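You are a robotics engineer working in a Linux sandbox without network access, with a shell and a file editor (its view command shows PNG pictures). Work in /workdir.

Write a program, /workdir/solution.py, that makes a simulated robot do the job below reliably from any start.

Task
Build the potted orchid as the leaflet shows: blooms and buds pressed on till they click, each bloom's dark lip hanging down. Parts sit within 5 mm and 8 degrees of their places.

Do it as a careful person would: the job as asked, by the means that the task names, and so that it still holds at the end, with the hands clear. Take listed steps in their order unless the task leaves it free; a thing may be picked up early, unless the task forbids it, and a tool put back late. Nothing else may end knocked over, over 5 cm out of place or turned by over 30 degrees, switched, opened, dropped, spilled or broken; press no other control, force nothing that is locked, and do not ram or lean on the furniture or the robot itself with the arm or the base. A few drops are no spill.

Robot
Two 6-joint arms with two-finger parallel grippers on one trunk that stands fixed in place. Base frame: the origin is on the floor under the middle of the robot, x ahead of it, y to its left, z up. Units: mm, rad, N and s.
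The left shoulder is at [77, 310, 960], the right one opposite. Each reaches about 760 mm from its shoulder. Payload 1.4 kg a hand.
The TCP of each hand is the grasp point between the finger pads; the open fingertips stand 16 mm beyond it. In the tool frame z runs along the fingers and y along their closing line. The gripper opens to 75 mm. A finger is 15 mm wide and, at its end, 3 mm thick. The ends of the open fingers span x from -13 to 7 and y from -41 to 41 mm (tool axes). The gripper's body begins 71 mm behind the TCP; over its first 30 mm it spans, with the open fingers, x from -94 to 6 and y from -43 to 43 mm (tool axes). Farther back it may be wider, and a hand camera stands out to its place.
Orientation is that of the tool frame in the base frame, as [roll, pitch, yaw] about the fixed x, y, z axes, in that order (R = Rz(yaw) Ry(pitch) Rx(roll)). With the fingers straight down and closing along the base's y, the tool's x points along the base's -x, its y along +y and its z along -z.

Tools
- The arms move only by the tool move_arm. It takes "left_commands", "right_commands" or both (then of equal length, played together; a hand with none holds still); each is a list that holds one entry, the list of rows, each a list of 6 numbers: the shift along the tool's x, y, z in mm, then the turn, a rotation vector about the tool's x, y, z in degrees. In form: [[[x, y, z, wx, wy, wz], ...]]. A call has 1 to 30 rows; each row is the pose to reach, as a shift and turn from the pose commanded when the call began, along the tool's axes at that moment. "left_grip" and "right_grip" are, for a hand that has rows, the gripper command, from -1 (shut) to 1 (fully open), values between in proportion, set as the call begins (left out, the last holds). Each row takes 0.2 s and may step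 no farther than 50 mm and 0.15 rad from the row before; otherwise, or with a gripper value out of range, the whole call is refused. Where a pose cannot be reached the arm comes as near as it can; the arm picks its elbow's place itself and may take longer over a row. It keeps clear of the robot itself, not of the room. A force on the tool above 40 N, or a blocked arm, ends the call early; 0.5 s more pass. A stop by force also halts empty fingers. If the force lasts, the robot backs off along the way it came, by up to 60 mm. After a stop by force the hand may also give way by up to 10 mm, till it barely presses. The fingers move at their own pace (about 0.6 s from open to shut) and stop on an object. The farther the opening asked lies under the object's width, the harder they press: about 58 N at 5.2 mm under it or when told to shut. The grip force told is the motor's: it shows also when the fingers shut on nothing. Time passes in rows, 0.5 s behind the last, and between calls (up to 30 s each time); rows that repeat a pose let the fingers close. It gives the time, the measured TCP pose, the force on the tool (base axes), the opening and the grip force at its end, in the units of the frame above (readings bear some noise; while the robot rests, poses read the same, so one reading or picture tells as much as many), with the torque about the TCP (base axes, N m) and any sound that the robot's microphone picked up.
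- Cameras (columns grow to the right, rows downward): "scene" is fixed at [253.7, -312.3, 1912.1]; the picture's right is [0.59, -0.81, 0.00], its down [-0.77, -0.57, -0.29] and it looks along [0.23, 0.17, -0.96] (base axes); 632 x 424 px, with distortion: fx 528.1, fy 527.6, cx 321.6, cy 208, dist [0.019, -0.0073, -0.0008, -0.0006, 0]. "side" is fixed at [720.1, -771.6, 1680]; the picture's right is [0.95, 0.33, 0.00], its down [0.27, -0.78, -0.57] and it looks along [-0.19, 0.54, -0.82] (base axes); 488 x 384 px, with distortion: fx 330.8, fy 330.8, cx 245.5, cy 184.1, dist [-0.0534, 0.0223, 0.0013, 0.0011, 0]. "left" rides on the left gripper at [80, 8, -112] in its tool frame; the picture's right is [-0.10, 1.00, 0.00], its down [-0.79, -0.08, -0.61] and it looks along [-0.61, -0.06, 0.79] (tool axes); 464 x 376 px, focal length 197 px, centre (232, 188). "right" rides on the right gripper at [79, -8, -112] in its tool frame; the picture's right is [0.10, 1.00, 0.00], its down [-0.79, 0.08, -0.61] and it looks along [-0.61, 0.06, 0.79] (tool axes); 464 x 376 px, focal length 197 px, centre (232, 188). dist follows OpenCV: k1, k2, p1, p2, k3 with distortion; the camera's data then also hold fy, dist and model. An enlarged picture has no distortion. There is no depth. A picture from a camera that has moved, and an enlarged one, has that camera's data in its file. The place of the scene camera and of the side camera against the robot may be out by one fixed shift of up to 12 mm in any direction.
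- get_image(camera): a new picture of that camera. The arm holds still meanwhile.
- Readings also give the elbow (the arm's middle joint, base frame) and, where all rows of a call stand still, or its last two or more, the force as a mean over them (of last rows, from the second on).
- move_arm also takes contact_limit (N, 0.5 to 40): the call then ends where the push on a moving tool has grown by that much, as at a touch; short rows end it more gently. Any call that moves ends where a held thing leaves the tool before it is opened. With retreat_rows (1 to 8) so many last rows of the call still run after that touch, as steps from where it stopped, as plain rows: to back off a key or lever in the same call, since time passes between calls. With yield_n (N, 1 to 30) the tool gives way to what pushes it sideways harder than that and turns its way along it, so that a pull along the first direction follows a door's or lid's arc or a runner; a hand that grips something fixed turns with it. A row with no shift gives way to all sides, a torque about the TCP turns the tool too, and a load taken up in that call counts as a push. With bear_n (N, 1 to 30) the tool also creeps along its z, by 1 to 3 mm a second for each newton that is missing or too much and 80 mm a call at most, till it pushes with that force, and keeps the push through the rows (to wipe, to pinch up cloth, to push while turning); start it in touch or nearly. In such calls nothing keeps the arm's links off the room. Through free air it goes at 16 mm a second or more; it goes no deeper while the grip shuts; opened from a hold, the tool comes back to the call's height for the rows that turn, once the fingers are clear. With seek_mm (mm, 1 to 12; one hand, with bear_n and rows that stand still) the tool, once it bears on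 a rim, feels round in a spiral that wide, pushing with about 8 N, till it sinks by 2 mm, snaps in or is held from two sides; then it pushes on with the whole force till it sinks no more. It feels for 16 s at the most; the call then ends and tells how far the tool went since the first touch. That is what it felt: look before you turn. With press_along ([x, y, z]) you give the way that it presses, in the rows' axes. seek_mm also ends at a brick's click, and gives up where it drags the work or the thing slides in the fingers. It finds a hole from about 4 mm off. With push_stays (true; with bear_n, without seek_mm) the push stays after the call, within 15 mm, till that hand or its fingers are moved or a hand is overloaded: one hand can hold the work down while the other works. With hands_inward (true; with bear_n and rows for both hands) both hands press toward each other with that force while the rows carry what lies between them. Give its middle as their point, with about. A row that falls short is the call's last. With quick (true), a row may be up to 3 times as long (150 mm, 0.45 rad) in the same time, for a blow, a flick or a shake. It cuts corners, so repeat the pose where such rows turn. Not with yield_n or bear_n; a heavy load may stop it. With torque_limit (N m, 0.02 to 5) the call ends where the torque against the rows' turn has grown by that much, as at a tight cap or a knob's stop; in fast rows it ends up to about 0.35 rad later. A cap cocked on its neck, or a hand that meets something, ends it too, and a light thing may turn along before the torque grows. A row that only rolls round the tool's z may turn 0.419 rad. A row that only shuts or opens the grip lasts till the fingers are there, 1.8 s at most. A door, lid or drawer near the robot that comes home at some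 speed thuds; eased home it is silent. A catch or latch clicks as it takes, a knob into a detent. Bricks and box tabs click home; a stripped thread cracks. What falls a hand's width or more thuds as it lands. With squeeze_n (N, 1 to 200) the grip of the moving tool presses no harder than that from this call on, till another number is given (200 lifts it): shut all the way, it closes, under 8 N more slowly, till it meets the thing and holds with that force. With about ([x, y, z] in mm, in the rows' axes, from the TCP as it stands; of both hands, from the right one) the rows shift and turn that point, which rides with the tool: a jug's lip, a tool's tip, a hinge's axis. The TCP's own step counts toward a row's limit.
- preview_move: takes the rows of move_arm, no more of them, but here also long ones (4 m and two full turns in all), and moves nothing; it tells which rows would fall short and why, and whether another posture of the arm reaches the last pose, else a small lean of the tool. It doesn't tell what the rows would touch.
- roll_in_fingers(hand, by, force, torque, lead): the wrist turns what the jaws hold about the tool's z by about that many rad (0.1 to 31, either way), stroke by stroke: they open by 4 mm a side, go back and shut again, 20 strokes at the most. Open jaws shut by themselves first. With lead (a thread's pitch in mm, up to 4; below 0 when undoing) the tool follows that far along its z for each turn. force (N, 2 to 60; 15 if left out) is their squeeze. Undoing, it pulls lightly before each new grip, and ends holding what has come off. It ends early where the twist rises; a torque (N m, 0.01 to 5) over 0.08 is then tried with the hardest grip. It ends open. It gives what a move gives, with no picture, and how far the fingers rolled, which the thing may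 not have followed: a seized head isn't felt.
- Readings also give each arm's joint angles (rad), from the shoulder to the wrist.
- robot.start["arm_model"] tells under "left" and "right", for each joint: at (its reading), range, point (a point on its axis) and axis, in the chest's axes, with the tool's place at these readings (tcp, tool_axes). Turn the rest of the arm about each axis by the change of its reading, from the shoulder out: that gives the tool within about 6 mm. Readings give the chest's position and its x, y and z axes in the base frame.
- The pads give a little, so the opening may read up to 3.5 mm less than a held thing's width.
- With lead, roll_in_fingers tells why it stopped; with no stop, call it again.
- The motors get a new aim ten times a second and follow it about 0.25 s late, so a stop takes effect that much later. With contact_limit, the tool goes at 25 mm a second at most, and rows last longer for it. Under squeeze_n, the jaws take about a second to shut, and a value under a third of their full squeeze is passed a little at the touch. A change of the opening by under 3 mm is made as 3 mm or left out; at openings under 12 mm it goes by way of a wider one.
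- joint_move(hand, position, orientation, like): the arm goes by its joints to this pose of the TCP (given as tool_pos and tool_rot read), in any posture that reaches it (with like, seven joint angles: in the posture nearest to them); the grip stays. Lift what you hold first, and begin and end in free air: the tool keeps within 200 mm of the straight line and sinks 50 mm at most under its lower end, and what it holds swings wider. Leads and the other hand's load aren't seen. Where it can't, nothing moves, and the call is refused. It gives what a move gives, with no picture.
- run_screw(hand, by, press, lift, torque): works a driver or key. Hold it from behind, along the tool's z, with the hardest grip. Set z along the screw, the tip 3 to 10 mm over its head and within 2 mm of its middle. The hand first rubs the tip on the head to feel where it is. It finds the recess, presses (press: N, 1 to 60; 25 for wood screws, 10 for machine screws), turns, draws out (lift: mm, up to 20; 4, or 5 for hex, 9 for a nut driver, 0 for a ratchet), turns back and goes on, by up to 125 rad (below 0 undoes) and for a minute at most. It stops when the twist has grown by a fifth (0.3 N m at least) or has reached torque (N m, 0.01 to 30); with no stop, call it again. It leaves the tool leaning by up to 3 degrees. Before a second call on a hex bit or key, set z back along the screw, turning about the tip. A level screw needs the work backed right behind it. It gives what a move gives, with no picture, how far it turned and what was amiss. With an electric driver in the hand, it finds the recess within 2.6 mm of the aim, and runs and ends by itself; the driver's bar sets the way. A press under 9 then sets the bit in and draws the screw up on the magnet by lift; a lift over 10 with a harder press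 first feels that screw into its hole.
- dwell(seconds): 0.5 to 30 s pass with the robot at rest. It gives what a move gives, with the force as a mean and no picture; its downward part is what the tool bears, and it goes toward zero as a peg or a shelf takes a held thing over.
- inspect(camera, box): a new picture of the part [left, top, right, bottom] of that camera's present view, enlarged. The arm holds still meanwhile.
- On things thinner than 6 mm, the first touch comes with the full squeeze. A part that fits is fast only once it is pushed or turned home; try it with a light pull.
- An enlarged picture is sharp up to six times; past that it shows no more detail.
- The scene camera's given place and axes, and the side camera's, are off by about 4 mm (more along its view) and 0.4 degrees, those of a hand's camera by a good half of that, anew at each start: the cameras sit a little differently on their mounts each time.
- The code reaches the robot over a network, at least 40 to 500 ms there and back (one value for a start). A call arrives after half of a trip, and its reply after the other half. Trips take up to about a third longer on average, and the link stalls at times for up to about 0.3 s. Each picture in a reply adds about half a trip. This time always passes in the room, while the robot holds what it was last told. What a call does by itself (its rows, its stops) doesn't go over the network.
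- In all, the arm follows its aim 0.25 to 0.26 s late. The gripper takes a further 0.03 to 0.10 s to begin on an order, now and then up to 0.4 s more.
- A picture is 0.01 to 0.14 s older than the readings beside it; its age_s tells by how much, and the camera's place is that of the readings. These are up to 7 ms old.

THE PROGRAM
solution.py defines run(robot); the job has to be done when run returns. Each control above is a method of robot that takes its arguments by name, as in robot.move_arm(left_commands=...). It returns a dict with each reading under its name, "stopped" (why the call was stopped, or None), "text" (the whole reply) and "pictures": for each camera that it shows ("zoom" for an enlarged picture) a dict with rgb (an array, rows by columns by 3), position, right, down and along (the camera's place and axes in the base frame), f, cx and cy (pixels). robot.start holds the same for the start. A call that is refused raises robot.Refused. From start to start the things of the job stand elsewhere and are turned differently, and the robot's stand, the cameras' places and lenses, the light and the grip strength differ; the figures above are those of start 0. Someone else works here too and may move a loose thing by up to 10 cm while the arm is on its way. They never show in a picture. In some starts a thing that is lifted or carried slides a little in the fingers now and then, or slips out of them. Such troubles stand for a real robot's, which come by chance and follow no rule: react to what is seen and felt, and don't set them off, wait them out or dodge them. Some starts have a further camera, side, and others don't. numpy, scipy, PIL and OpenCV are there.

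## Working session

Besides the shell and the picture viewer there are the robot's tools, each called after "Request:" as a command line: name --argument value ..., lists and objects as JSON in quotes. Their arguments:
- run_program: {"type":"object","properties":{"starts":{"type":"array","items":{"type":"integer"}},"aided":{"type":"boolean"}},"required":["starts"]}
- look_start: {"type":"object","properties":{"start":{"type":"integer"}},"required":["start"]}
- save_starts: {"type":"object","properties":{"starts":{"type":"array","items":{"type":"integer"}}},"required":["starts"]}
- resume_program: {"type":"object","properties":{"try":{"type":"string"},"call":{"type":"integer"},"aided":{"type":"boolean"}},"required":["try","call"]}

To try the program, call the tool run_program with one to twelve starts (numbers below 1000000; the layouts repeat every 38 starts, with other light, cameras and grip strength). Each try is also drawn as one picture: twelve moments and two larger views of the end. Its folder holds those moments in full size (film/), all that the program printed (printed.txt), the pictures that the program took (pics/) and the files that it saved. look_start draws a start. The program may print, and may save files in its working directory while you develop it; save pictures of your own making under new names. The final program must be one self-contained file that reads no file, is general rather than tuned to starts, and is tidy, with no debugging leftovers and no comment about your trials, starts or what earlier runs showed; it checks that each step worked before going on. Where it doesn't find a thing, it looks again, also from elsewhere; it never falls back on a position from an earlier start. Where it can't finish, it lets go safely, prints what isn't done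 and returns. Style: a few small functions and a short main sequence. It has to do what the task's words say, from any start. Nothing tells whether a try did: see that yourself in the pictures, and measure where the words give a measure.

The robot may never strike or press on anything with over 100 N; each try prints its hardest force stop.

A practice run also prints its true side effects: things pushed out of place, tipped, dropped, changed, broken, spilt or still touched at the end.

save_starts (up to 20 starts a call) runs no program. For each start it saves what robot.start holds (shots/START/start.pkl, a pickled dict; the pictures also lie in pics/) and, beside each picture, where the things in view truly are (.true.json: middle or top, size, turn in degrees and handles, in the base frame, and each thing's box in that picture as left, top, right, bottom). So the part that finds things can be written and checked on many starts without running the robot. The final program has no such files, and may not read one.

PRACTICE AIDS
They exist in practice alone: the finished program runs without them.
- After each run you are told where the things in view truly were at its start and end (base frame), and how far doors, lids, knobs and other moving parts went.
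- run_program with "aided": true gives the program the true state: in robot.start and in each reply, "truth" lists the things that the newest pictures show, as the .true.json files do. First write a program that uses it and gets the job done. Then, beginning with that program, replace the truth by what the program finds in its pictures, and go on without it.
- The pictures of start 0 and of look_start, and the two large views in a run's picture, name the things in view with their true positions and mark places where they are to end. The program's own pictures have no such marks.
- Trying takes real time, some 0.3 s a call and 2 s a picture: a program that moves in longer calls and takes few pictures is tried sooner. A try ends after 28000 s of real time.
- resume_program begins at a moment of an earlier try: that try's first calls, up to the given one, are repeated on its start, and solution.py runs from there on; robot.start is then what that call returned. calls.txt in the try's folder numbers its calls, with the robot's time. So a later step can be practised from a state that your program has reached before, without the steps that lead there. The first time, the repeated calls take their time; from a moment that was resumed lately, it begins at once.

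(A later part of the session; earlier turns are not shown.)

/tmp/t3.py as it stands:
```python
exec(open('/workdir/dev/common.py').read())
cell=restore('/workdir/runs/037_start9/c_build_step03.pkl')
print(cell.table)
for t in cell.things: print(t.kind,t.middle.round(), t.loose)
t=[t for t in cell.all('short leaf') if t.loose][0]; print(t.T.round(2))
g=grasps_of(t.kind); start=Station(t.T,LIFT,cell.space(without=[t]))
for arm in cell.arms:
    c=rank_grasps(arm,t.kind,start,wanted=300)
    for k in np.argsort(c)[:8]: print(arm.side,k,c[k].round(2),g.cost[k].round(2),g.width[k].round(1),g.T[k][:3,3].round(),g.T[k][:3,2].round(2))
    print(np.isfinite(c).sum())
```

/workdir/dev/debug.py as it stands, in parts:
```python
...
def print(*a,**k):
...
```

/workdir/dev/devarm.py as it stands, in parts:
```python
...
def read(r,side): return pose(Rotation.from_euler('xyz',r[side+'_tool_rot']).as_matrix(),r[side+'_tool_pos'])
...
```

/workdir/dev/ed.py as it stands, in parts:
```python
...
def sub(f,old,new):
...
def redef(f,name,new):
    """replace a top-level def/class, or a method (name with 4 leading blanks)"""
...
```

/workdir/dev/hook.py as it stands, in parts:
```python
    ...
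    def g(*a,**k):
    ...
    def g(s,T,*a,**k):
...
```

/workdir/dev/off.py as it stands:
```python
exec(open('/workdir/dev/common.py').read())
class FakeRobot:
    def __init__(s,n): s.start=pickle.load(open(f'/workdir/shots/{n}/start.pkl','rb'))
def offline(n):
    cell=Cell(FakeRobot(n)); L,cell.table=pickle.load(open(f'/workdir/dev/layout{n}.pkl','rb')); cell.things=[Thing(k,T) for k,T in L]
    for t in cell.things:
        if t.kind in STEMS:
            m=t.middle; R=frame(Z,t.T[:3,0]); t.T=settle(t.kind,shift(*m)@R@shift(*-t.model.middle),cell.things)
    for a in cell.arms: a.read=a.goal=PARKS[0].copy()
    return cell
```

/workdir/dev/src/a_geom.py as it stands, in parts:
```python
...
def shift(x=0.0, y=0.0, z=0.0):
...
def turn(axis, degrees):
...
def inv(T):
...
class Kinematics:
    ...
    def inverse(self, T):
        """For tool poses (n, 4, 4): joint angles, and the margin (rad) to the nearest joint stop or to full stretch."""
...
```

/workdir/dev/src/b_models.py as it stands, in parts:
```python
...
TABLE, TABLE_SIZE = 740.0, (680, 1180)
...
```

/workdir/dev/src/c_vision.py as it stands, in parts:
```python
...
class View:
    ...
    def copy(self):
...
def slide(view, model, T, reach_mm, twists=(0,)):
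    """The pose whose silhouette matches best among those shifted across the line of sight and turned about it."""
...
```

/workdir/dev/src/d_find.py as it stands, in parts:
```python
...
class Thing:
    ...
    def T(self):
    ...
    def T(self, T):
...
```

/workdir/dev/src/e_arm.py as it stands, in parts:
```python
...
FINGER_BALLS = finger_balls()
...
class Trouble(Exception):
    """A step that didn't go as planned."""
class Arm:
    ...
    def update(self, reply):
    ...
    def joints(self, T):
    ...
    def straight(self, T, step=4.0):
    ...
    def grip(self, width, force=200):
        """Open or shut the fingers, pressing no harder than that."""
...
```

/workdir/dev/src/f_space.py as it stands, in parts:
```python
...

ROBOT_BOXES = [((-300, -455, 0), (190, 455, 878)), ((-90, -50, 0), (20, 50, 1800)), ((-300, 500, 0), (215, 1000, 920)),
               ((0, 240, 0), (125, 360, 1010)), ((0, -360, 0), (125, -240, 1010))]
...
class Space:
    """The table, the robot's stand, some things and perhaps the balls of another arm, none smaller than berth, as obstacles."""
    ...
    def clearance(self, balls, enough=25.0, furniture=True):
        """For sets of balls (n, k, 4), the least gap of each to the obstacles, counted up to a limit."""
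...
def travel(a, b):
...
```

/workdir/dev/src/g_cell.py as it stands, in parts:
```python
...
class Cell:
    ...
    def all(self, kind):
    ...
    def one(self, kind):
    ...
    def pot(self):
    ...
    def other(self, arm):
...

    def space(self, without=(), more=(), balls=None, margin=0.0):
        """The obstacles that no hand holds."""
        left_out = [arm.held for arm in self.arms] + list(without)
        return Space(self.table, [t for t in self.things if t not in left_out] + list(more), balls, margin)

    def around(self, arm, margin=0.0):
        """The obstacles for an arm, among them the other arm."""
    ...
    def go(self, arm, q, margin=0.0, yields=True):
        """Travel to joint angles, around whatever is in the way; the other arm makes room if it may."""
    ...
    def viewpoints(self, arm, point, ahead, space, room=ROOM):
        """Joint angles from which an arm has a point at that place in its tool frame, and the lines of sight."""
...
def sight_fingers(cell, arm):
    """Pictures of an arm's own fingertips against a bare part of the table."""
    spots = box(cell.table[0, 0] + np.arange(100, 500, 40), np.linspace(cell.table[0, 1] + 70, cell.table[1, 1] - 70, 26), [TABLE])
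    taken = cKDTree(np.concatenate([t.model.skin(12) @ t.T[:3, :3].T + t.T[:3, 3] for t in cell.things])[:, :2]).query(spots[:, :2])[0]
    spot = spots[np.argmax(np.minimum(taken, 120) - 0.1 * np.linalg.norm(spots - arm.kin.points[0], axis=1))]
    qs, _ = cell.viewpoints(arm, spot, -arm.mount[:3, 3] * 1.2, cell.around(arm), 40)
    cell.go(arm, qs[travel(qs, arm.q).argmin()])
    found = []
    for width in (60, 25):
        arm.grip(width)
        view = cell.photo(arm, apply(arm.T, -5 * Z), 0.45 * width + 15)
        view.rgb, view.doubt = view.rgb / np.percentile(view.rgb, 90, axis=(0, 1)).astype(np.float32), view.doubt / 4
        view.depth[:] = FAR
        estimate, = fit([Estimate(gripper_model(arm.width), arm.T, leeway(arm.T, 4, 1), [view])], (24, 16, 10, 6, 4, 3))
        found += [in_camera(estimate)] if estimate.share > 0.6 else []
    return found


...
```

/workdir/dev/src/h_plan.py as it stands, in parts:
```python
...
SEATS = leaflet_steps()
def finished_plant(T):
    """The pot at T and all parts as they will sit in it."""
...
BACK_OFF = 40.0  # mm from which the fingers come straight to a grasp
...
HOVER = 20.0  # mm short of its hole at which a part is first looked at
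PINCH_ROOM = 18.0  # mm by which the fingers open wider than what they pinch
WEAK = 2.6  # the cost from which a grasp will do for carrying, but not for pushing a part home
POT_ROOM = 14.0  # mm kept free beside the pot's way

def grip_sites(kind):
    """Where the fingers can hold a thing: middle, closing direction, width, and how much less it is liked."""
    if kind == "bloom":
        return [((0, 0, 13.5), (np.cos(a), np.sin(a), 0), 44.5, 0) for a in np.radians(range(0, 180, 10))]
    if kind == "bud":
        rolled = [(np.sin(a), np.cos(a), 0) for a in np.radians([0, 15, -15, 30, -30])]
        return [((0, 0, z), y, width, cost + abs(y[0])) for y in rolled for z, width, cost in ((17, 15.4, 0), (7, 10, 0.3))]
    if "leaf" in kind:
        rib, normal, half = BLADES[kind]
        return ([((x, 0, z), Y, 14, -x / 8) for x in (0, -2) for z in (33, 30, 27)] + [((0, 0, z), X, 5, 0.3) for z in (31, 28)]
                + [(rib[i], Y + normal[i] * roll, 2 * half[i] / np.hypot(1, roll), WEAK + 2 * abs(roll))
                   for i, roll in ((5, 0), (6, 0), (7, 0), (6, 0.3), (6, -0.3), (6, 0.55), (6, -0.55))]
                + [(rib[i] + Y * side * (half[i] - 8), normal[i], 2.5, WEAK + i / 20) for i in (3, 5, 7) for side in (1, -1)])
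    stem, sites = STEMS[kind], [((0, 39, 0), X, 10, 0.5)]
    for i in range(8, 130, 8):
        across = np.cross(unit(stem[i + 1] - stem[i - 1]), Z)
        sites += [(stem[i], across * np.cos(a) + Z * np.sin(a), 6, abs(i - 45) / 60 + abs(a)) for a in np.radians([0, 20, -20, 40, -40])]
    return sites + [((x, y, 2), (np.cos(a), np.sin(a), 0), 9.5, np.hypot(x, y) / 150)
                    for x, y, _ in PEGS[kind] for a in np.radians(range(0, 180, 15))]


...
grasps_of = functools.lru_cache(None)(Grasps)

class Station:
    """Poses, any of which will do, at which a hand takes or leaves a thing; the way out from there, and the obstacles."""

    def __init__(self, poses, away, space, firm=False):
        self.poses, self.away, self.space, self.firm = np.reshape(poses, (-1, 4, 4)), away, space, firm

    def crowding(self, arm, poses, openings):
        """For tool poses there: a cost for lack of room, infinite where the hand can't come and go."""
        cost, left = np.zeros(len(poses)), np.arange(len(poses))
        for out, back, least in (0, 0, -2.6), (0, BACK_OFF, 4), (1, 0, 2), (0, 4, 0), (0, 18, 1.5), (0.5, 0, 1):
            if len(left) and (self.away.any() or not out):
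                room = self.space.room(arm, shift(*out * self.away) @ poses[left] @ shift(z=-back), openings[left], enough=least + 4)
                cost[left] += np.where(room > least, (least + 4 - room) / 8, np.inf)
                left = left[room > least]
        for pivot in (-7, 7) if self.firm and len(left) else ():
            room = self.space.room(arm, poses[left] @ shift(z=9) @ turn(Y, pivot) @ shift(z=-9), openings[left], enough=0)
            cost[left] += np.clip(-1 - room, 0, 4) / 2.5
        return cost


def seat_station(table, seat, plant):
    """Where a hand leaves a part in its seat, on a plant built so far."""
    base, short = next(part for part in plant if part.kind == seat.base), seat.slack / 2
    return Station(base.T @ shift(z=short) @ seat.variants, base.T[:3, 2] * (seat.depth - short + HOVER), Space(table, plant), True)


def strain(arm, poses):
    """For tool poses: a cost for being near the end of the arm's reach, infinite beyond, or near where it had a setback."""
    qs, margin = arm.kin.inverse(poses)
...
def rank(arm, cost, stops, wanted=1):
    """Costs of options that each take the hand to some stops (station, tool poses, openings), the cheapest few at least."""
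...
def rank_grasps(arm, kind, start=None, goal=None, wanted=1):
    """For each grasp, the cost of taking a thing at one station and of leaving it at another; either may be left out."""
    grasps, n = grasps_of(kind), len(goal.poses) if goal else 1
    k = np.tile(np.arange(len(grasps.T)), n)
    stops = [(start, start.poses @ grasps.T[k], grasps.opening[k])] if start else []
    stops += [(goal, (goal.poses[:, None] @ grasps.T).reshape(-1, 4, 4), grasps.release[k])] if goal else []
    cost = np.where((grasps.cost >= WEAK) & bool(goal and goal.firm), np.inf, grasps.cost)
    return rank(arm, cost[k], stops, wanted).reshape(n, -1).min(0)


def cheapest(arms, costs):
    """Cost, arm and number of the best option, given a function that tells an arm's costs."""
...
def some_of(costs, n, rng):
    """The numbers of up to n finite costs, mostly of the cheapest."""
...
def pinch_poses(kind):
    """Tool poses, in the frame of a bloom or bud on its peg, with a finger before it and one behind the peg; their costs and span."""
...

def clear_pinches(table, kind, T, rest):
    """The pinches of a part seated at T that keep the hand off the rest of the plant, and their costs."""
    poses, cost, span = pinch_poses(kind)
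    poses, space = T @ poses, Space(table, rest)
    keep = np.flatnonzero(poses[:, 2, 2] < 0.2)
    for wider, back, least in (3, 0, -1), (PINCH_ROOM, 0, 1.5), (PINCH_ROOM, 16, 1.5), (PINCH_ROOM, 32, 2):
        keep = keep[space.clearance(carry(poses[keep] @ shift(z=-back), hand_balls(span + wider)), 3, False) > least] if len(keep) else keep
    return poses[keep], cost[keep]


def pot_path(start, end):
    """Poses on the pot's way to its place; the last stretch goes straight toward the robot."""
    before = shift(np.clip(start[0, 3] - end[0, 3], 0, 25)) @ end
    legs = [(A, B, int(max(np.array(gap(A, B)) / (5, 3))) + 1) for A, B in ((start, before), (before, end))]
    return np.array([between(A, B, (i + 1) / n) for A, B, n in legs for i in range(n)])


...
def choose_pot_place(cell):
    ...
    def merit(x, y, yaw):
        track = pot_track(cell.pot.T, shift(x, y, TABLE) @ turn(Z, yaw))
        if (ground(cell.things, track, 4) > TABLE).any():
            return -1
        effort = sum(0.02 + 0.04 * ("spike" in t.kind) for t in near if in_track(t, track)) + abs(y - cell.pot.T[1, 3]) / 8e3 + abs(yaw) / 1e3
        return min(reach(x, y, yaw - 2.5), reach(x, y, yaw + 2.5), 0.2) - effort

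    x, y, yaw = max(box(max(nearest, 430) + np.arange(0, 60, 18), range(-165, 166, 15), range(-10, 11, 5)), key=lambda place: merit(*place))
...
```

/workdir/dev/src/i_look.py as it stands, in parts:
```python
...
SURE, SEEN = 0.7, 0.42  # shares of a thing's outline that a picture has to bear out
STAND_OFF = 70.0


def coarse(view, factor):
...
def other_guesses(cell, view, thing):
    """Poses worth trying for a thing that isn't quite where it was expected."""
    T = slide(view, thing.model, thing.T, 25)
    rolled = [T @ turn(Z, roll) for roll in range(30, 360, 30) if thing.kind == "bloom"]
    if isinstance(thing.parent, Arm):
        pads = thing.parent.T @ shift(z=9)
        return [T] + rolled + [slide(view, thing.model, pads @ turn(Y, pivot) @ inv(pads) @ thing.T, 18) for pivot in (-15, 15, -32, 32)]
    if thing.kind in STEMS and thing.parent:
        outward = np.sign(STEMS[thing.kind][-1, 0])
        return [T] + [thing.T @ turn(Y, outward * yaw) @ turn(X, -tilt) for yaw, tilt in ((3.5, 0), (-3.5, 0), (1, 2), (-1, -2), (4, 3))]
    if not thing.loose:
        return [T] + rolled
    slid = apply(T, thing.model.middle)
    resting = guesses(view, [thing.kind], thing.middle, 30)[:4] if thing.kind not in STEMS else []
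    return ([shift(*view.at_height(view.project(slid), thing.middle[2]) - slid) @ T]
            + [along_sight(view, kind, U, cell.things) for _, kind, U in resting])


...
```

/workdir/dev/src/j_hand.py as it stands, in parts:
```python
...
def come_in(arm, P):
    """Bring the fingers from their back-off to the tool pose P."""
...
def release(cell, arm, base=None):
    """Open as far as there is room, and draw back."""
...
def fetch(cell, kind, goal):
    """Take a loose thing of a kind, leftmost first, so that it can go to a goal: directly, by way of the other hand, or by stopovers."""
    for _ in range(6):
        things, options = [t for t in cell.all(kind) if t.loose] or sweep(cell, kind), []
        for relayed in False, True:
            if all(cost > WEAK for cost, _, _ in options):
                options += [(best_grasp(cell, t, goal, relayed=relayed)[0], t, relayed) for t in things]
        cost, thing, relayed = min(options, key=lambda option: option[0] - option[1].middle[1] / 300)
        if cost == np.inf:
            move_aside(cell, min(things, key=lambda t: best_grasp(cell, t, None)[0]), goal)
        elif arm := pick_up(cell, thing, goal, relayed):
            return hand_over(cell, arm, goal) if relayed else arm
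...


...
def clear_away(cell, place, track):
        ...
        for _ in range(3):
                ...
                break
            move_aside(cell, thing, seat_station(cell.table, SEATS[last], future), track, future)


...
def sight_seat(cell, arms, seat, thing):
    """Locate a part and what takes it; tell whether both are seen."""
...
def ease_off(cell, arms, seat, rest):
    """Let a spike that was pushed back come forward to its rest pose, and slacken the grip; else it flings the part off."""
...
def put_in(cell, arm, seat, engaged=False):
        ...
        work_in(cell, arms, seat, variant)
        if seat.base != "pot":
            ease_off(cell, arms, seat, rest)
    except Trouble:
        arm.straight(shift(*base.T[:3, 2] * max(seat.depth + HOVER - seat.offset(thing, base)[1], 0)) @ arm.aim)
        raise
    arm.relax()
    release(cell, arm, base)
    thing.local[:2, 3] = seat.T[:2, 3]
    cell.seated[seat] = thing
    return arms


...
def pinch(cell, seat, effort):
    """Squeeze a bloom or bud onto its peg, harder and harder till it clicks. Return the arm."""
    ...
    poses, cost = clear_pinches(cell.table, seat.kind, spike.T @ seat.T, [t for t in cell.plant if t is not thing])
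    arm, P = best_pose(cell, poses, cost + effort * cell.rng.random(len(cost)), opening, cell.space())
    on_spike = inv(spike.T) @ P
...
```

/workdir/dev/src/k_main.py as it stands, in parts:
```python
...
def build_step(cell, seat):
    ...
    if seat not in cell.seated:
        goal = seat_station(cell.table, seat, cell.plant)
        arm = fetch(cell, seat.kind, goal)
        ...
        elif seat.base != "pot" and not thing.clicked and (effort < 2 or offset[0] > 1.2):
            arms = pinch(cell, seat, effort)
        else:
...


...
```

```bash
cd /workdir; python - <<'E'
import sys; sys.path.insert(0,'dev')
from ed import *
sub('f','((-300, -455, 0), (190, 455, 878))','((-300, -450, 0), (180, 450, 874))')
redef('h','Station','''class Station:
    """Poses, any of which will do, at which a hand takes or leaves a thing; the way out from there, and the obstacles.

    pinches tells for each arm how its partner could pinch the thing home meanwhile: costs and the room that the partner takes.
    """

    def __init__(self, poses, away, space, firm=False, pinches=None):
        self.poses, self.away, self.space, self.firm, self.pinches = np.reshape(poses, (-1, 4, 4)), away, space, firm, pinches

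    def crowding(self, arm, poses, openings):
        """For tool poses there: a cost for lack of room, infinite where the hand can't come and go."""
        cost, left = np.zeros(len(poses)), np.arange(len(poses))
        for out, back, least in (0, 0, -2.6), (0, BACK_OFF, 4), (1, 0, 2), (0, 4, 0), (0, 18, 1.5), (0.5, 0, 1):
            if len(left) and (self.away.any() or not out):
                room = self.space.room(arm, shift(*out * self.away) @ poses[left] @ shift(z=-back), openings[left], enough=least + 4)
                cost[left] += np.where(room > least, (least + 4 - room) / 8, np.inf)
                left = left[room > least]
        for pivot in (-7, 7) if self.firm and len(left) else ():
            room = self.space.room(arm, poses[left] @ shift(z=9) @ turn(Y, pivot) @ shift(z=-9), openings[left], enough=0)
            cost[left] += np.clip(-1 - room, 0, 4) / 2.5
        if self.pinches and len(left):
            balls, best = arm.balls(arm.kin.inverse(poses[left])[0], openings[left] - 10), UNAIDED
            for effort, partner in self.pinches[arm]:
                room = partner.clearance(balls, 6, False)
                best = np.minimum(best, np.where(room > 1.5, effort / 3 + (6 - room) / 8, np.inf))
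            cost[left] += best
        return cost
''')
redef('h','seat_station','''def seat_station(cell, seat, plant):
    """Where a hand leaves a part in its seat, on a plant built so far."""
    base, short, pinches = next(part for part in plant if part.kind == seat.base), seat.slack / 2, {}
    for arm in cell.arms if seat.base != "pot" else ():
        poses, costs = rank_pinches(cell, arm, seat.kind, base.T @ seat.T, plant, Space(cell.table, plant), 100)
        ways = [(costs[k], arm.joints(poses[k] @ np.array([shift(z=-back) for back in (0, 20, 40)]))) for k in some_of(costs / 2, 24, cell.rng)]
        pinches[cell.other(arm)] = [(cost, Space(cell.table, [], np.concatenate(arm.balls(qs, pinch_opening(seat.kind))), berth=0)) for cost, qs in ways]
    return Station(base.T @ shift(z=short) @ seat.variants, base.T[:3, 2] * (seat.depth - short + HOVER), Space(cell.table, plant), True, pinches)
''')
sub('h','POT_ROOM = 14.0','UNAIDED = 4.0  # the cost of having to let go of a part on its peg before it is pinched home\nPOT_ROOM = 14.0')
sub('h','''def pot_path(start, end):''','''def rank_pinches(cell, arm, kind, T, rest, space, wanted=1):
    """Tool poses for pinching a part seated at T, and their costs for an arm."""
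    poses, cost = clear_pinches(cell.table, kind, T, rest)
    return poses, rank(arm, cost, [(Station(poses, 0 * Z, space), poses, pinch_opening(kind))], wanted)


def pot_path(start, end):''')
sub('h','''def clear_pinches(''','''def pinch_opening(kind):
    return pinch_poses(kind)[2] + PINCH_ROOM


def clear_pinches(''')
sub('k','seat_station(cell.table, seat','seat_station(cell, seat')
sub('j','seat_station(cell.table, SEATS','seat_station(cell, SEATS')
E
cat > /tmp/t5.py <<'E'
exec(open('/workdir/dev/off.py').read())
cell=offline(9); cell.things=[t for t in cell.things if t.kind=='leaflet']
for x,y in eval(sys.argv[1]):
  plant=finished_plant(shift(x,y,TABLE)); print('pot',x,y)
  for i,seat in enumerate(SEATS):
    if seat.base=='pot': continue
    t0=time.time(); goal=seat_station(cell,seat,plant[:i+1]); g=grasps_of(seat.kind); out=[]
    for arm in cell.arms:
        c=rank_grasps(arm,seat.kind,goal=goal,wanted=20); k=c.argmin()
        p=goal.pinches; goal.pinches=None; c0=rank_grasps(arm,seat.kind,goal=goal); goal.pinches=p
        out.append('%s alone %.1f paired %.1f n<3.5:%3d pinches %2d z%s x%s'%(arm.side[0],c0.min(),c[k],(c<3.5).sum(),len(p[arm]),g.T[k][:3,2].round(1),g.T[k][:3,0].round(1)))
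    print(i,seat.kind,' | '.join(out),'%.1fs'%(time.time()-t0))
E
python /tmp/t5.py "[(480,-130),(450,0)]"
```

```text
pot 480 -130
5 bloom l alone 0.0 paired 0.4 n<3.5: 31 pinches 24 z[ 0.3 -0.1 -1. ] x[ 0.9 -0.3  0.3] | r alone 0.2 paired 1.7 n<3.5: 21 pinches  1 z[-0.6 -0.2 -0.7] x[-0.7 -0.3  0.7] 4.8s
6 bloom l alone 0.0 paired 0.0 n<3.5: 37 pinches 24 z[-0.  0. -1.] x[1.  0.2 0. ] | r alone 0.1 paired 2.0 n<3.5: 29 pinches  7 z[-0.9 -0.2 -0.4] x[-0.4 -0.1  0.9] 5.0s
7 bloom l alone 0.0 paired 0.4 n<3.5: 78 pinches 24 z[ 0.1 -0.  -1. ] x[ 0.9 -0.3  0.1] | r alone 0.1 paired 4.1 n<3.5:  0 pinches  1 z[ 0.1 -0.  -1. ] x[ 1.  -0.2  0.1] 5.4s
8 bloom l alone 0.0 paired 0.4 n<3.5: 71 pinches 24 z[ 0.  0. -1.] x[ 0.9 -0.3  0. ] | r alone 0.0 paired 0.6 n<3.5: 49 pinches 24 z[ 0.1 -0.  -1. ] x[-1.   0.2 -0.1] 5.1s
9 bloom l alone 0.0 paired 0.5 n<3.5: 42 pinches 24 z[-0.1 -0.  -1. ] x[ 1.   0.2 -0.1] | r alone 0.0 paired 0.5 n<3.5: 65 pinches 24 z[ 0.1 -0.  -1. ] x[-1.   0.2 -0.1] 5.8s
10 bloom l alone 0.0 paired 0.3 n<3.5: 41 pinches 24 z[-0.  0. -1.] x[1.  0.2 0. ] | r alone 0.0 paired 0.1 n<3.5: 70 pinches 24 z[ 0.  0. -1.] x[-1.   0.2 -0. ] 4.4s
11 bud l alone 0.0 paired 0.1 n<3.5: 14 pinches 20 z[-0.9  0.  -0.5] x[-0.5  0.   0.9] | r alone 0.0 paired 0.5 n<3.5: 46 pinches 24 z[ 0.4  0.  -0.9] x[0.9 0.  0.4] 8.4s
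13 bloom l alone 0.0 paired 0.5 n<3.5: 42 pinches  8 z[ 0.2 -0.1 -1. ] x[ 0.8 -0.5  0.2] | r alone 0.2 paired 4.2 n<3.5:  0 pinches  0 z[ 0.  -0.2 -1. ] x[ 0.  -1.   0.2] 4.0s
14 bloom l alone 0.0 paired 0.4 n<3.5: 36 pinches 24 z[-0.  0. -1.] x[1.  0.2 0. ] | r alone 0.1 paired 4.1 n<3.5:  0 pinches  2 z[-0.  -0.1 -1. ] x[-0.3 -0.9  0.1] 6.1s
15 bloom l alone 0.0 paired 0.1 n<3.5: 63 pinches 24 z[ 0.1  0.  -1. ] x[1.  0.2 0.1] | r alone 0.3 paired 4.3 n<3.5:  0 pinches  0 z[-0.2 -0.2 -1. ] x[-0.7 -0.6  0.3] 6.4s
16 bloom l alone 0.0 paired 0.6 n<3.5: 60 pinches 24 z[-0.  0. -1.] x[1.  0.2 0. ] | r alone 0.0 paired 2.2 n<3.5: 25 pinches  4 z[-0.7 -0.4 -0.6] x[-0.5 -0.3  0.8] 4.1s
17 bloom l alone 0.3 paired 0.7 n<3.5: 50 pinches 23 z[ 0.2  0.  -1. ] x[ 1.  -0.   0.2] | r alone 0.4 paired 4.4 n<3.5:  0 pinches  0 z[-0.3 -0.2 -1. ] x[-0.8 -0.5  0.3] 5.3s
18 bud l alone 0.4 paired 1.8 n<3.5: 20 pinches 24 z[ 0.4  0.1 -0.9] x[0.9 0.2 0.4] | r alone 0.0 paired 4.0 n<3.5:  0 pinches  0 z[-0.2  0.  -1. ] x[-1.   0.   0.2] 22.8s
pot 450 0
5 bloom l alone 0.2 paired 3.1 n<3.5:  1 pinches 19 z[ 0.9 -0.2 -0.3] x[-0.3  0.1 -1. ] | r alone 0.0 paired 4.0 n<3.5:  0 pinches  0 z[ 0.  0. -1.] x[ 0.8 -0.6  0. ] 4.7s
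6 bloom l alone 0.1 paired 0.9 n<3.5: 24 pinches 24 z[ 0.5 -0.2 -0.9] x[ 0.8 -0.3  0.5] | r alone 0.0 paired 1.4 n<3.5: 46 pinches 24 z[ 0.  0. -1.] x[ 0.5 -0.9  0. ] 8.0s
7 bloom l alone 0.1 paired 0.9 n<3.5: 25 pinches 24 z[ 0.4 -0.1 -0.9] x[ 0.9 -0.3  0.4] | r alone 0.0 paired 0.4 n<3.5: 36 pinches 13 z[ 0.  0. -1.] x[-0.9 -0.5 -0. ] 4.6s
8 bloom l alone 0.0 paired 0.5 n<3.5: 41 pinches 24 z[ 0.1 -0.  -1. ] x[ 0.9 -0.3  0.1] | r alone 0.0 paired 0.4 n<3.5: 62 pinches 24 z[ 0.  0. -1.] x[-1.   0.2 -0. ] 4.3s
9 bloom l alone 0.3 paired 0.6 n<3.5: 33 pinches 24 z[ 0.6 -0.1 -0.8] x[ 0.8 -0.1  0.6] | r alone 0.0 paired 0.0 n<3.5: 79 pinches 24 z[ 0.  0. -1.] x[-1.  0. -0.] 4.8s
10 bloom l alone 0.0 paired 0.5 n<3.5: 44 pinches 24 z[ 0.5  0.  -0.9] x[ 0.9 -0.   0.5] | r alone 0.0 paired 0.0 n<3.5: 28 pinches 24 z[ 0.  0. -1.] x[-1.   0.2 -0. ] 4.1s
11 bud l alone 0.0 paired 0.4 n<3.5: 24 pinches  3 z[-0.9  0.  -0.5] x[-0.5  0.   0.9] | r alone 0.0 paired 0.5 n<3.5: 43 pinches 24 z[ 0.4  0.  -0.9] x[0.9 0.  0.4] 11.5s
13 bloom l alone 0.0 paired 3.2 n<3.5:  1 pinches  5 z[ 0. -0. -1.] x[ 0.2 -1.   0. ] | r alone 0.2 paired 4.2 n<3.5:  0 pinches  0 z[-0.1 -0.2 -1. ] x[-0.3 -0.9  0.2] 4.7s
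14 bloom l alone 0.0 paired 1.1 n<3.5:  2 pinches 24 z[ 0.  0. -1.] x[-0.3 -0.9 -0. ] | r alone 0.1 paired 4.1 n<3.5:  0 pinches 18 z[-0.  -0.1 -1. ] x[-0.3 -0.9  0.1] 9.0s
15 bloom l alone 0.0 paired 0.5 n<3.5: 59 pinches 24 z[-0.1 -0.  -1. ] x[ 1.   0.2 -0.1] | r alone 0.2 paired 4.2 n<3.5:  0 pinches  0 z[-0.2 -0.1 -1. ] x[-0.7 -0.6  0.2] 5.2s
16 bloom l alone 0.0 paired 0.2 n<3.5: 32 pinches 24 z[ 0.2 -0.1 -1. ] x[ 0.8 -0.5  0.2] | r alone 0.0 paired 2.2 n<3.5: 29 pinches 24 z[-0.7 -0.4 -0.6] x[-0.5 -0.3  0.8] 6.1s
17 bloom l alone 0.0 paired 0.0 n<3.5: 33 pinches 24 z[ 0.  0. -1.] x[ 1. -0.  0.] | r alone 0.3 paired 1.8 n<3.5: 28 pinches  2 z[-0.9 -0.2 -0.5] x[-0.5 -0.1  0.9] 4.2s
18 bud l alone 0.0 paired 0.3 n<3.5: 58 pinches 24 z[ 0.7  0.  -0.7] x[0.7 0.  0.7] | r alone 0.0 paired 0.4 n<3.5: 31 pinches 20 z[-0.9  0.  -0.5] x[-0.5  0.   0.9] 8.9s
```

```bash
cd /workdir; python - <<'E'
import sys; sys.path.insert(0,'dev')
from ed import *
redef('h','Station','''class Station:
    """Poses, any of which will do, at which a hand takes or leaves a thing; the way out from there, and the obstacles.

    pinches tells for each arm how its partner could pinch the thing home meanwhile: costs and the room that the partner takes.
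    """

    def __init__(self, poses, away, space, firm=False, pinches=None):
        self.poses, self.away, self.space, self.firm, self.pinches = np.reshape(poses, (-1, 4, 4)), away, space, firm, pinches
        self.known = {}

    def crowding(self, arm, poses, openings):
        """For tool poses there: a cost for lack of room, infinite where the hand can't come and go."""
        keys = [(arm, T.tobytes(), opening) for T, opening in zip(poses, openings)]
        new = [i for i, key in enumerate(keys) if key not in self.known]
        if new:
            self.known.update(zip([keys[i] for i in new], self.measure(arm, poses[new], openings[new])))
        return np.array([self.known[key] for key in keys])

    def measure(self, arm, poses, openings):
        cost = self.partnering(arm, poses, openings) if self.pinches else np.zeros(len(poses))
        left = np.flatnonzero(np.isfinite(cost))
        for out, back, least in (0, 0, -2.6), (0, BACK_OFF, 4), (1, 0, 2), (0, 4, 0), (0, 18, 1.5), (0.5, 0, 1):
            if len(left) and (self.away.any() or not out):
                room = self.space.room(arm, shift(*out * self.away) @ poses[left] @ shift(z=-back), openings[left], enough=least + 4)
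                cost[left] += np.where(room > least, (least + 4 - room) / 8, np.inf)
                left = left[room > least]
        for pivot in (-7, 7) if self.firm and len(left) else ():
            room = self.space.room(arm, poses[left] @ shift(z=9) @ turn(Y, pivot) @ shift(z=-9), openings[left], enough=0)
            cost[left] += np.clip(-1 - room, 0, 4) / 2.5
        return cost

    def partnering(self, arm, poses, openings):
        balls, cost = arm.balls(arm.kin.inverse(poses)[0], openings - 10), np.full(len(poses), np.inf)
        for effort, partner in self.pinches[arm]:
            left = np.flatnonzero(cost > effort / 3)
            left = left[partner.clearance(balls[left, :2 * len(FINGER_BALLS):3], 2, False) > 1.5]
            room = partner.clearance(balls[left], 6, False)
            cost[left] = np.minimum(cost[left], np.where(room > 1.5, effort / 3 + (6 - room) / 8, np.inf))
        return cost
''')
redef('h','seat_station','''def seat_station(cell, seat, plant):
    """Where a hand leaves a part in its seat, on a plant built so far; on a peg, if it can be, with room for the other hand to pinch."""
    base, short, space, pinches = next(part for part in plant if part.kind == seat.base), seat.slack / 2, Space(cell.table, plant), {}
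    for arm in cell.arms if seat.base != "pot" else ():
        poses, costs = rank_pinches(cell, arm, seat.kind, base.T @ seat.T, plant, space, 100)
        ways = [(costs[k], arm.joints(poses[k] @ np.array([shift(z=-back) for back in (0, 20, 40)]))) for k in some_of(costs / 2, 20, cell.rng)]
        pinches[cell.other(arm)] = [(cost, Space(cell.table, [], np.concatenate(arm.balls(qs, pinch_opening(seat.kind))), berth=0)) for cost, qs in ways]
    for partners in pinches, None:
        station = Station(base.T @ shift(z=short) @ seat.variants, base.T[:3, 2] * (seat.depth - short + HOVER), space, True, partners)
        if not partners or cheapest(cell.arms, lambda arm: rank_grasps(arm, seat.kind, goal=station))[0] < AWKWARD:
            return station
''')
sub('h','UNAIDED = 4.0  # the cost of having to let go of a part on its peg before it is pinched home','AWKWARD = 4.0  # the cost from which two hands are too cramped to work at one peg')
sub('h','''    stops = [(start, start.poses @ grasps.T[k], grasps.opening[k])] if start else []
    stops += [(goal, (goal.poses[:, None] @ grasps.T).reshape(-1, 4, 4), grasps.release[k])] if goal else []
''','''    stops = [(goal, (goal.poses[:, None] @ grasps.T).reshape(-1, 4, 4), grasps.release[k])] if goal else []
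    stops += [(start, start.poses @ grasps.T[k], grasps.opening[k])] if start else []
''')
E
cat > /tmp/t5.py <<'E'
exec(open('/workdir/dev/off.py').read())
cell=offline(9); cell.things=[t for t in cell.things if t.kind=='leaflet']; AWKWARD=99
x=int(sys.argv[1])
for y in range(-160,161,40):
  plant=finished_plant(shift(x,y,TABLE)); out=[];t0=time.time()
  for i in (5,6,7,13,14,15,17):
    seat=SEATS[i]; goal=seat_station(cell,seat,plant[:i+1])
    if not goal.pinches: out.append('%2d: -------'%i); continue
    out.append('%2d: %3.1f/%3.1f'%(i,*[np.r_[rank_grasps(arm,seat.kind,goal=goal),np.inf].min() for arm in cell.arms]))
  print(x,'%4d'%y,' '.join(out),'%.0fs'%(time.time()-t0),flush=True)
E
(OMP_NUM_THREADS=1 python /tmp/t5.py 445 > /tmp/o1 2>&1 & OMP_NUM_THREADS=1 python /tmp/t5.py 485 > /tmp/o2 2>&1; wait); cat /tmp/o1 /tmp/o2
```

```text
445 -160  5: 0.2/inf  6: 0.0/1.9  7: 0.2/inf 13: 0.5/inf 14: 0.7/inf 15: 0.2/inf 17: 1.3/inf 10s
445 -120  5: 0.7/inf  6: 0.3/1.8  7: 0.7/3.4 13: 0.5/inf 14: 0.7/inf 15: 0.2/inf 17: 0.2/inf 9s
445  -80  5: 0.8/inf  6: 0.7/1.6  7: 0.9/3.0 13: 0.5/inf 14: 0.5/inf 15: 0.2/inf 17: 0.0/inf 9s
445  -40  5: 1.1/inf  6: 1.1/1.6  7: 0.8/2.9 13: 0.9/inf 14: 0.9/inf 15: 0.2/inf 17: 0.0/inf 9s
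445    0  5: 3.1/inf  6: 1.0/1.6  7: 1.0/0.4 13: 3.2/inf 14: 2.7/inf 15: 0.5/inf 17: 0.0/1.7 10s
445   40  5: 4.1/1.0  6: 0.8/1.2  7: 1.4/0.1 13: 3.9/inf 14: 2.7/inf 15: 1.5/inf 17: 0.0/1.5 11s
445   80  5: 4.1/0.6  6: 0.9/1.0  7: 1.4/0.3 13: ------- 14: 3.0/2.9 15: 2.9/1.9 17: 0.5/1.4 10s
445  120  5: 4.1/0.5  6: 1.1/0.7  7: 1.4/0.8 13: ------- 14: 3.3/1.2 15: 3.3/1.6 17: 1.0/1.3 11s
445  160  5: 3.6/0.5  6: 1.1/0.7  7: 1.1/1.3 13: inf/3.0 14: 3.8/1.1 15: 3.7/1.3 17: 0.8/1.1 10s
485 -160  5: 0.1/1.5  6: 0.0/2.2  7: 0.1/inf 13: 0.5/inf 14: 0.8/inf 15: 0.3/inf 17: 1.3/inf 11s
485 -120  5: 0.4/1.7  6: 0.1/2.0  7: 0.6/inf 13: 0.5/inf 14: 0.4/inf 15: 0.1/inf 17: 0.7/inf 9s
485  -80  5: 0.7/inf  6: 0.5/1.8  7: 0.8/3.3 13: 0.5/inf 14: 0.5/inf 15: 0.2/inf 17: 0.1/inf 9s
485  -40  5: 1.1/inf  6: 1.0/1.6  7: 0.8/1.5 13: 0.9/inf 14: 0.7/inf 15: 0.2/inf 17: 0.0/inf 9s
485    0  5: 1.8/inf  6: 0.9/1.4  7: 0.8/0.3 13: ------- 14: 1.1/inf 15: 0.3/inf 17: 0.0/inf 10s
485   40  5: 3.0/0.9  6: 0.8/1.4  7: 1.0/0.1 13: ------- 14: 1.3/inf 15: 0.7/inf 17: 0.0/2.2 10s
485   80  5: 3.8/0.5  6: 0.9/1.2  7: 0.8/0.4 13: ------- 14: 2.8/2.5 15: 1.3/1.5 17: 0.3/1.6 10s
485  120  5: 3.6/0.5  6: 1.0/0.9  7: 0.8/0.4 13: ------- 14: 3.2/2.6 15: 1.9/1.4 17: 0.6/1.2 11s
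485  160  5: 2.6/0.5  6: 0.8/1.1  7: 0.9/0.9 13: ------- 14: 3.7/2.5 15: 3.5/1.2 17: 0.5/0.9 10s
```

```bash
cd /workdir; python - <<'E'
import sys; sys.path.insert(0,'dev')
from ed import *
sub('h','''                + [(rib[i], Y + normal[i] * roll, 2 * half[i] / np.hypot(1, roll), WEAK + 2 * abs(roll))
                   for i, roll in ((5, 0), (6, 0), (7, 0), (6, 0.3), (6, -0.3), (6, 0.55), (6, -0.55))]
''','''                + [((-2, 0, 33), (-0.4 * roll, 1, roll), 14 + 11 * abs(roll), WEAK + abs(roll)) for roll in (0.25, -0.25, 0.45, -0.45)]
                + [(rib[i], Y + normal[i] * roll, 2 * half[i], WEAK + 5 * abs(roll)) for i, roll in ((5, 0), (6, 0), (7, 0), (6, 0.2), (6, -0.2))]
''')
sub('i','''[slide(view, thing.model, pads @ turn(Y, pivot) @ inv(pads) @ thing.T, 18) for pivot in (-15, 15, -32, 32)]''',
'''[slide(view, thing.model, pads @ turn(*pivot) @ inv(pads) @ thing.T, 18) for pivot in PIVOTS]''')
sub('i','STAND_OFF = 70.0\n','STAND_OFF = 70.0\nPIVOTS = (Y, -15), (Y, 15), (Y, -32), (Y, 32), (X, -20), (X, 20)  # ways in which a thing may have turned between the pads\n')
redef('h','best_pose','')
redef('h','rank_pinches','''def rank_pinches(arm, kind, poses, cost, space, wanted=1):
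    return rank(arm, cost, [(Station(poses, 0 * Z, space), poses, pinch_opening(kind))], wanted)
''')
sub('h','''    for arm in cell.arms if seat.base != "pot" else ():
        poses, costs = rank_pinches(cell, arm, seat.kind, base.T @ seat.T, plant, space, 100)
        ways = [(costs[k], arm.joints(poses[k] @ np.array([shift(z=-back) for back in (0, 20, 40)]))) for k in some_of(costs / 2, 20, cell.rng)]
        pinches[cell.other(arm)] = [(cost, Space(cell.table, [], np.concatenate(arm.balls(qs, pinch_opening(seat.kind))), berth=0)) for cost, qs in ways]
''','''    if seat.base != "pot":
        poses, cost = clear_pinches(cell.table, seat.kind, base.T @ seat.T, plant)
        for arm in cell.arms:
            costs = rank_pinches(arm, seat.kind, poses, cost, space, 100)
            pinches[cell.other(arm)] = [(costs[k], swept(cell, arm, poses[k], pinch_opening(seat.kind))) for k in some_of(costs / 2, 20, cell.rng)]
''')
sub('h','''def seat_station(''','''def swept(cell, arm, P, opening):
    """An arm that comes straight to a tool pose, as an obstacle."""
    qs = arm.joints(P @ np.array([shift(z=-back) for back in (0, BACK_OFF / 2, BACK_OFF)]))
    return Space(cell.table, [], np.concatenate(arm.balls(qs, opening)), berth=0)


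def seat_station(''')
sub('g','''    def space(self, without=(), more=(), balls=None, margin=0.0):''','''    def space(self, without=(), more=(), **options):''')
sub('g','''list(more), balls, margin)''','''list(more), **options)''')
redef('j','pinch','''def pinch(cell, seat, thing, effort=0):
    """Squeeze a bloom or bud onto its peg, harder and harder till it clicks; the other hand may still hold it. Return the arm."""
    spike, opening, free = cell.one(seat.base), pinch_opening(seat.kind), [arm for arm in cell.arms if not arm.held]
    space = cell.space() if thing.parent is spike else cell.space(balls=thing.parent.balls(thing.parent.q)[0], berth=0)
    poses, cost = clear_pinches(cell.table, seat.kind, spike.T @ seat.T, [t for t in cell.plant if t is not thing])
    cost, arm, k = cheapest(free, lambda arm: rank_pinches(arm, seat.kind, poses, cost + effort * cell.rng.random(len(cost)), space))
    if cost == np.inf:
        raise Trouble(f"no hand gets to pinch the {seat.kind}")
    on_spike = inv(spike.T) @ poses[k]
    arm.grip(opening)
    cell.go(arm, arm.joints(poses[k] @ shift(z=-BACK_OFF)))
    sight_seat(cell, [arm], seat, thing)
    start, arm.heard = arm.aim, ""
    try:
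        come_in(arm, spike.T @ on_spike)
        for force in 34, 45, 58:
            if not thing.clicked:
                arm.grip(0, force)
                thing.clicked = "snap" in arm.heard
    finally:
        arm.grip(opening)
        arm.straight(start, 7.0)
    return [arm]
''')
sub('j','''        if seat.base != "pot":
            ease_off(cell, arms, seat, rest)
''','''        if seat.base != "pot":
            with contextlib.suppress(Trouble):
                pinch(cell, seat, thing)
            if not thing.clicked:
                ease_off(cell, arms, seat, rest)
''')
sub('j','''    thing.local[:2, 3] = seat.T[:2, 3]
    cell.seated''','''    thing.local[:2, 3] = seat.T[:2, 3]
    if thing.clicked:
        thing.local = variant.copy()
    cell.seated''')
sub('k','arms = pinch(cell, seat, effort)','arms = pinch(cell, seat, thing, effort)')
sub('j','''        for relayed in False, True:
            if all(''','''        for relayed in (False,) if kind in ("bloom", "bud") else (False, True):
            if all(''')
sub('g','''    qs, _ = cell.viewpoints(arm, spot, -arm.mount[:3, 3] * 1.2, cell.around(arm), 40)
    cell.go(arm, qs[travel(qs, arm.q).argmin()])
''','''    for spot in spots[np.argsort(0.1 * np.linalg.norm(spots - arm.kin.points[0], axis=1) - np.minimum(taken, 120))]:
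        qs, _ = cell.viewpoints(arm, spot, -arm.mount[:3, 3] * 1.2, cell.around(arm), 40)
        if len(qs):
            cell.go(arm, qs[travel(qs, arm.q).argmin()])
            break
''')
sub('g','''    spot = spots[np.argmax(np.minimum(taken, 120) - 0.1 * np.linalg.norm(spots - arm.kin.points[0], axis=1))]
''','')
sub('h','''+ abs(y - cell.pot.T[1, 3]) / 8e3 + abs(yaw) / 1e3
''','''+ abs(y - cell.pot.T[1, 3]) / 8e3 + abs(yaw) / 1e3
        effort += np.interp(y, (-75, -30, 0), (0, 0.05, 0.15))
''')
E
python /tmp/t3.py | tail -18; sed -n '/^class Thing/,/^def /p' dev/src/d_find.py; cat dev/f11.py
```

```text
left 911 2.85 2.85 16.8 [-1. -2. 40.] [-0.31  0.2  -0.93]
left 914 2.85 2.85 16.8 [-1. -2. 40.] [-0.4   0.18 -0.9 ]
left 977 2.85 2.85 16.8 [-4. -2. 40.] [ 0.1   0.25 -0.96]
left 918 3.12 2.85 16.8 [ 0. -1. 40.] [-0.5   0.16 -0.85]
left 908 3.15 3.15 16.8 [-2. -3. 44.] [-0.1   0.23 -0.97]
left 907 3.15 3.15 16.8 [-3. -3. 44.] [-0.    0.24 -0.97]
left 976 3.15 3.15 16.8 [-5. -3. 44.] [ 0.1   0.25 -0.96]
left 909 3.15 3.15 16.8 [-1. -3. 44.] [-0.21  0.22 -0.95]
30
right 949 2.85 2.85 16.8 [-7. -2. 38.] [ 0.86  0.2  -0.46]
right 953 2.85 2.85 16.8 [-6. -2. 39.] [ 0.67  0.24 -0.71]
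right 947 2.85 2.85 16.8 [-8. -2. 37.] [ 0.91  0.18 -0.37]
right 945 2.92 2.85 16.8 [-8. -1. 36.] [ 0.95  0.16 -0.28]
right 1090 3.05 3.05 19.0 [-7. -3. 37.] [ 0.85  0.33 -0.4 ]
right 1088 3.05 3.05 19.0 [-8. -3. 36.] [ 0.9   0.3  -0.31]
right 1084 3.05 3.05 19.0 [-8. -2. 35.] [ 0.97  0.23 -0.12]
right 1086 3.05 3.05 19.0 [-8. -2. 36.] [ 0.94  0.27 -0.22]
44
class Thing:
    """Something with a pose. It moves with its parent, which is the part that it sits in or the arm that holds it."""

    def __init__(self, kind, local, parent=None):
        self.kind, self.model, self.local, self.parent, self.clicked = kind, MODELS[kind], local, parent, False

    @property
    def T(self):
        return self.parent.T @ self.local if self.parent else self.local

    @T.setter
    def T(self, T):
        self.local = inv(self.parent.T) @ T if self.parent else T

    def attach(self, parent):
        T, self.parent = self.T, parent
        self.T = T

    @property
    def loose(self):
        return self.kind in RESTS and self.parent is None

    @property
    def middle(self):
        return apply(self.T, self.model.middle)

    @property
    def skin(self):
        return apply(self.T, self.model.skin(self.model.spacing))


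def level(up, yaw=0.0):
"""Planner dry run: python dev/f11.py starts"""
exec(open('/workdir/dev/off.py').read())
def tag(t): return '%s(%.0f,%.0f)'%(t.kind.split()[0][0]+t.kind.split()[-1][:2],*t.middle[:2])
def mv(cell,thing,goal,*a):
    st=find_stopover(cell,thing,goal,*a); c,arm,k=best_grasp(cell,thing,st)
    print('[%s %s%.1f>%.0f,%.0f]'%(tag(thing),arm.side[0],c,*apply(st.poses[0],thing.model.middle)[:2]),end=' '); thing.T=st.poses[0]
for n in map(int,sys.argv[1:]):
    cell=offline(n); t0=time.time()
    if cell.pot.T[0,0]<0: cell.pot.T=cell.pot.T@turn(Z,180)
    place=choose_pot_place(cell); plant=finished_plant(place); track=pot_track(cell.pot.T,place); print('START',n,place[:2,3],end=' ')
    for tr in track,np.zeros((0,3)):
      for thing in [t for t in cell.things if t.loose]:
        last=max(i for i,s in enumerate(SEATS) if s.kind==thing.kind); future=plant[:last+1]
        later=Station(thing.T,LIFT,cell.space(without=[thing],more=future))
        if in_track(thing,tr) if len(tr) else np.isinf(cheapest(cell.arms,lambda arm:rank_grasps(arm,thing.kind,later))[0]):
            try: mv(cell,thing,seat_station(cell.table,SEATS[last],future),tr,future)
            except Trouble as e: print('!!',tag(thing),end=' ')
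      cell.pot.T=place; print('|',end=' ')
    for seat in (SEATS[1::-1] if place[1,3]>0 else SEATS[:2])+SEATS[2:]:
        goal=seat_station(cell.table,seat,[x for x in cell.things if x.parent or x.kind=='pot'])
        if not [x for x in cell.all(seat.kind) if x.loose]: continue
        try:
          for _ in range(4):
            opts=[(*best_grasp(cell,x,goal),x) for x in cell.all(seat.kind) if x.loose]
            n0=len(opts)
            if all(o[0]>WEAK for o in opts): opts+=[(*best_grasp(cell,x,goal,relayed=True),x) for x in cell.all(seat.kind) if x.loose]
            j=min(range(len(opts)),key=lambda j:opts[j][0]-opts[j][3].middle[1]/300); c,arm,k,thing=opts[j]
            if j>=n0 and c<np.inf:
                g=grasps_of(seat.kind); arm.held=thing; thing.parent=arm; thing.local=inv(g.T[k]); arm.width=g.width[k]; tt=time.time()
                try: T,k2=find_meeting(cell,arm,goal); print('{%s %s a%.0f %.0fs}'%(tag(Thing(thing.kind,T@thing.local)),T[2,3].round(),angle(g.T[k][:3,2],g.T[k2][:3,2]),time.time()-tt),end='')
                except Trouble: print('!!meet',end='')
                arm.held=None; arm.width=75
            if c<np.inf: break
            thing=min((o[3] for o in opts),key=lambda t:best_grasp(cell,t,None)[0])
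            mv(cell,thing,goal)
        except Trouble as e: print('!!',tag(thing),end=' ')
        print('%d:%s%.1f'%(SEATS.index(seat),arm.side[0],c),end=' ')
        thing.parent=cell.all(seat.base)[0]; thing.local=seat.T
    print('time %.0f'%(time.time()-t0),flush=True)
```

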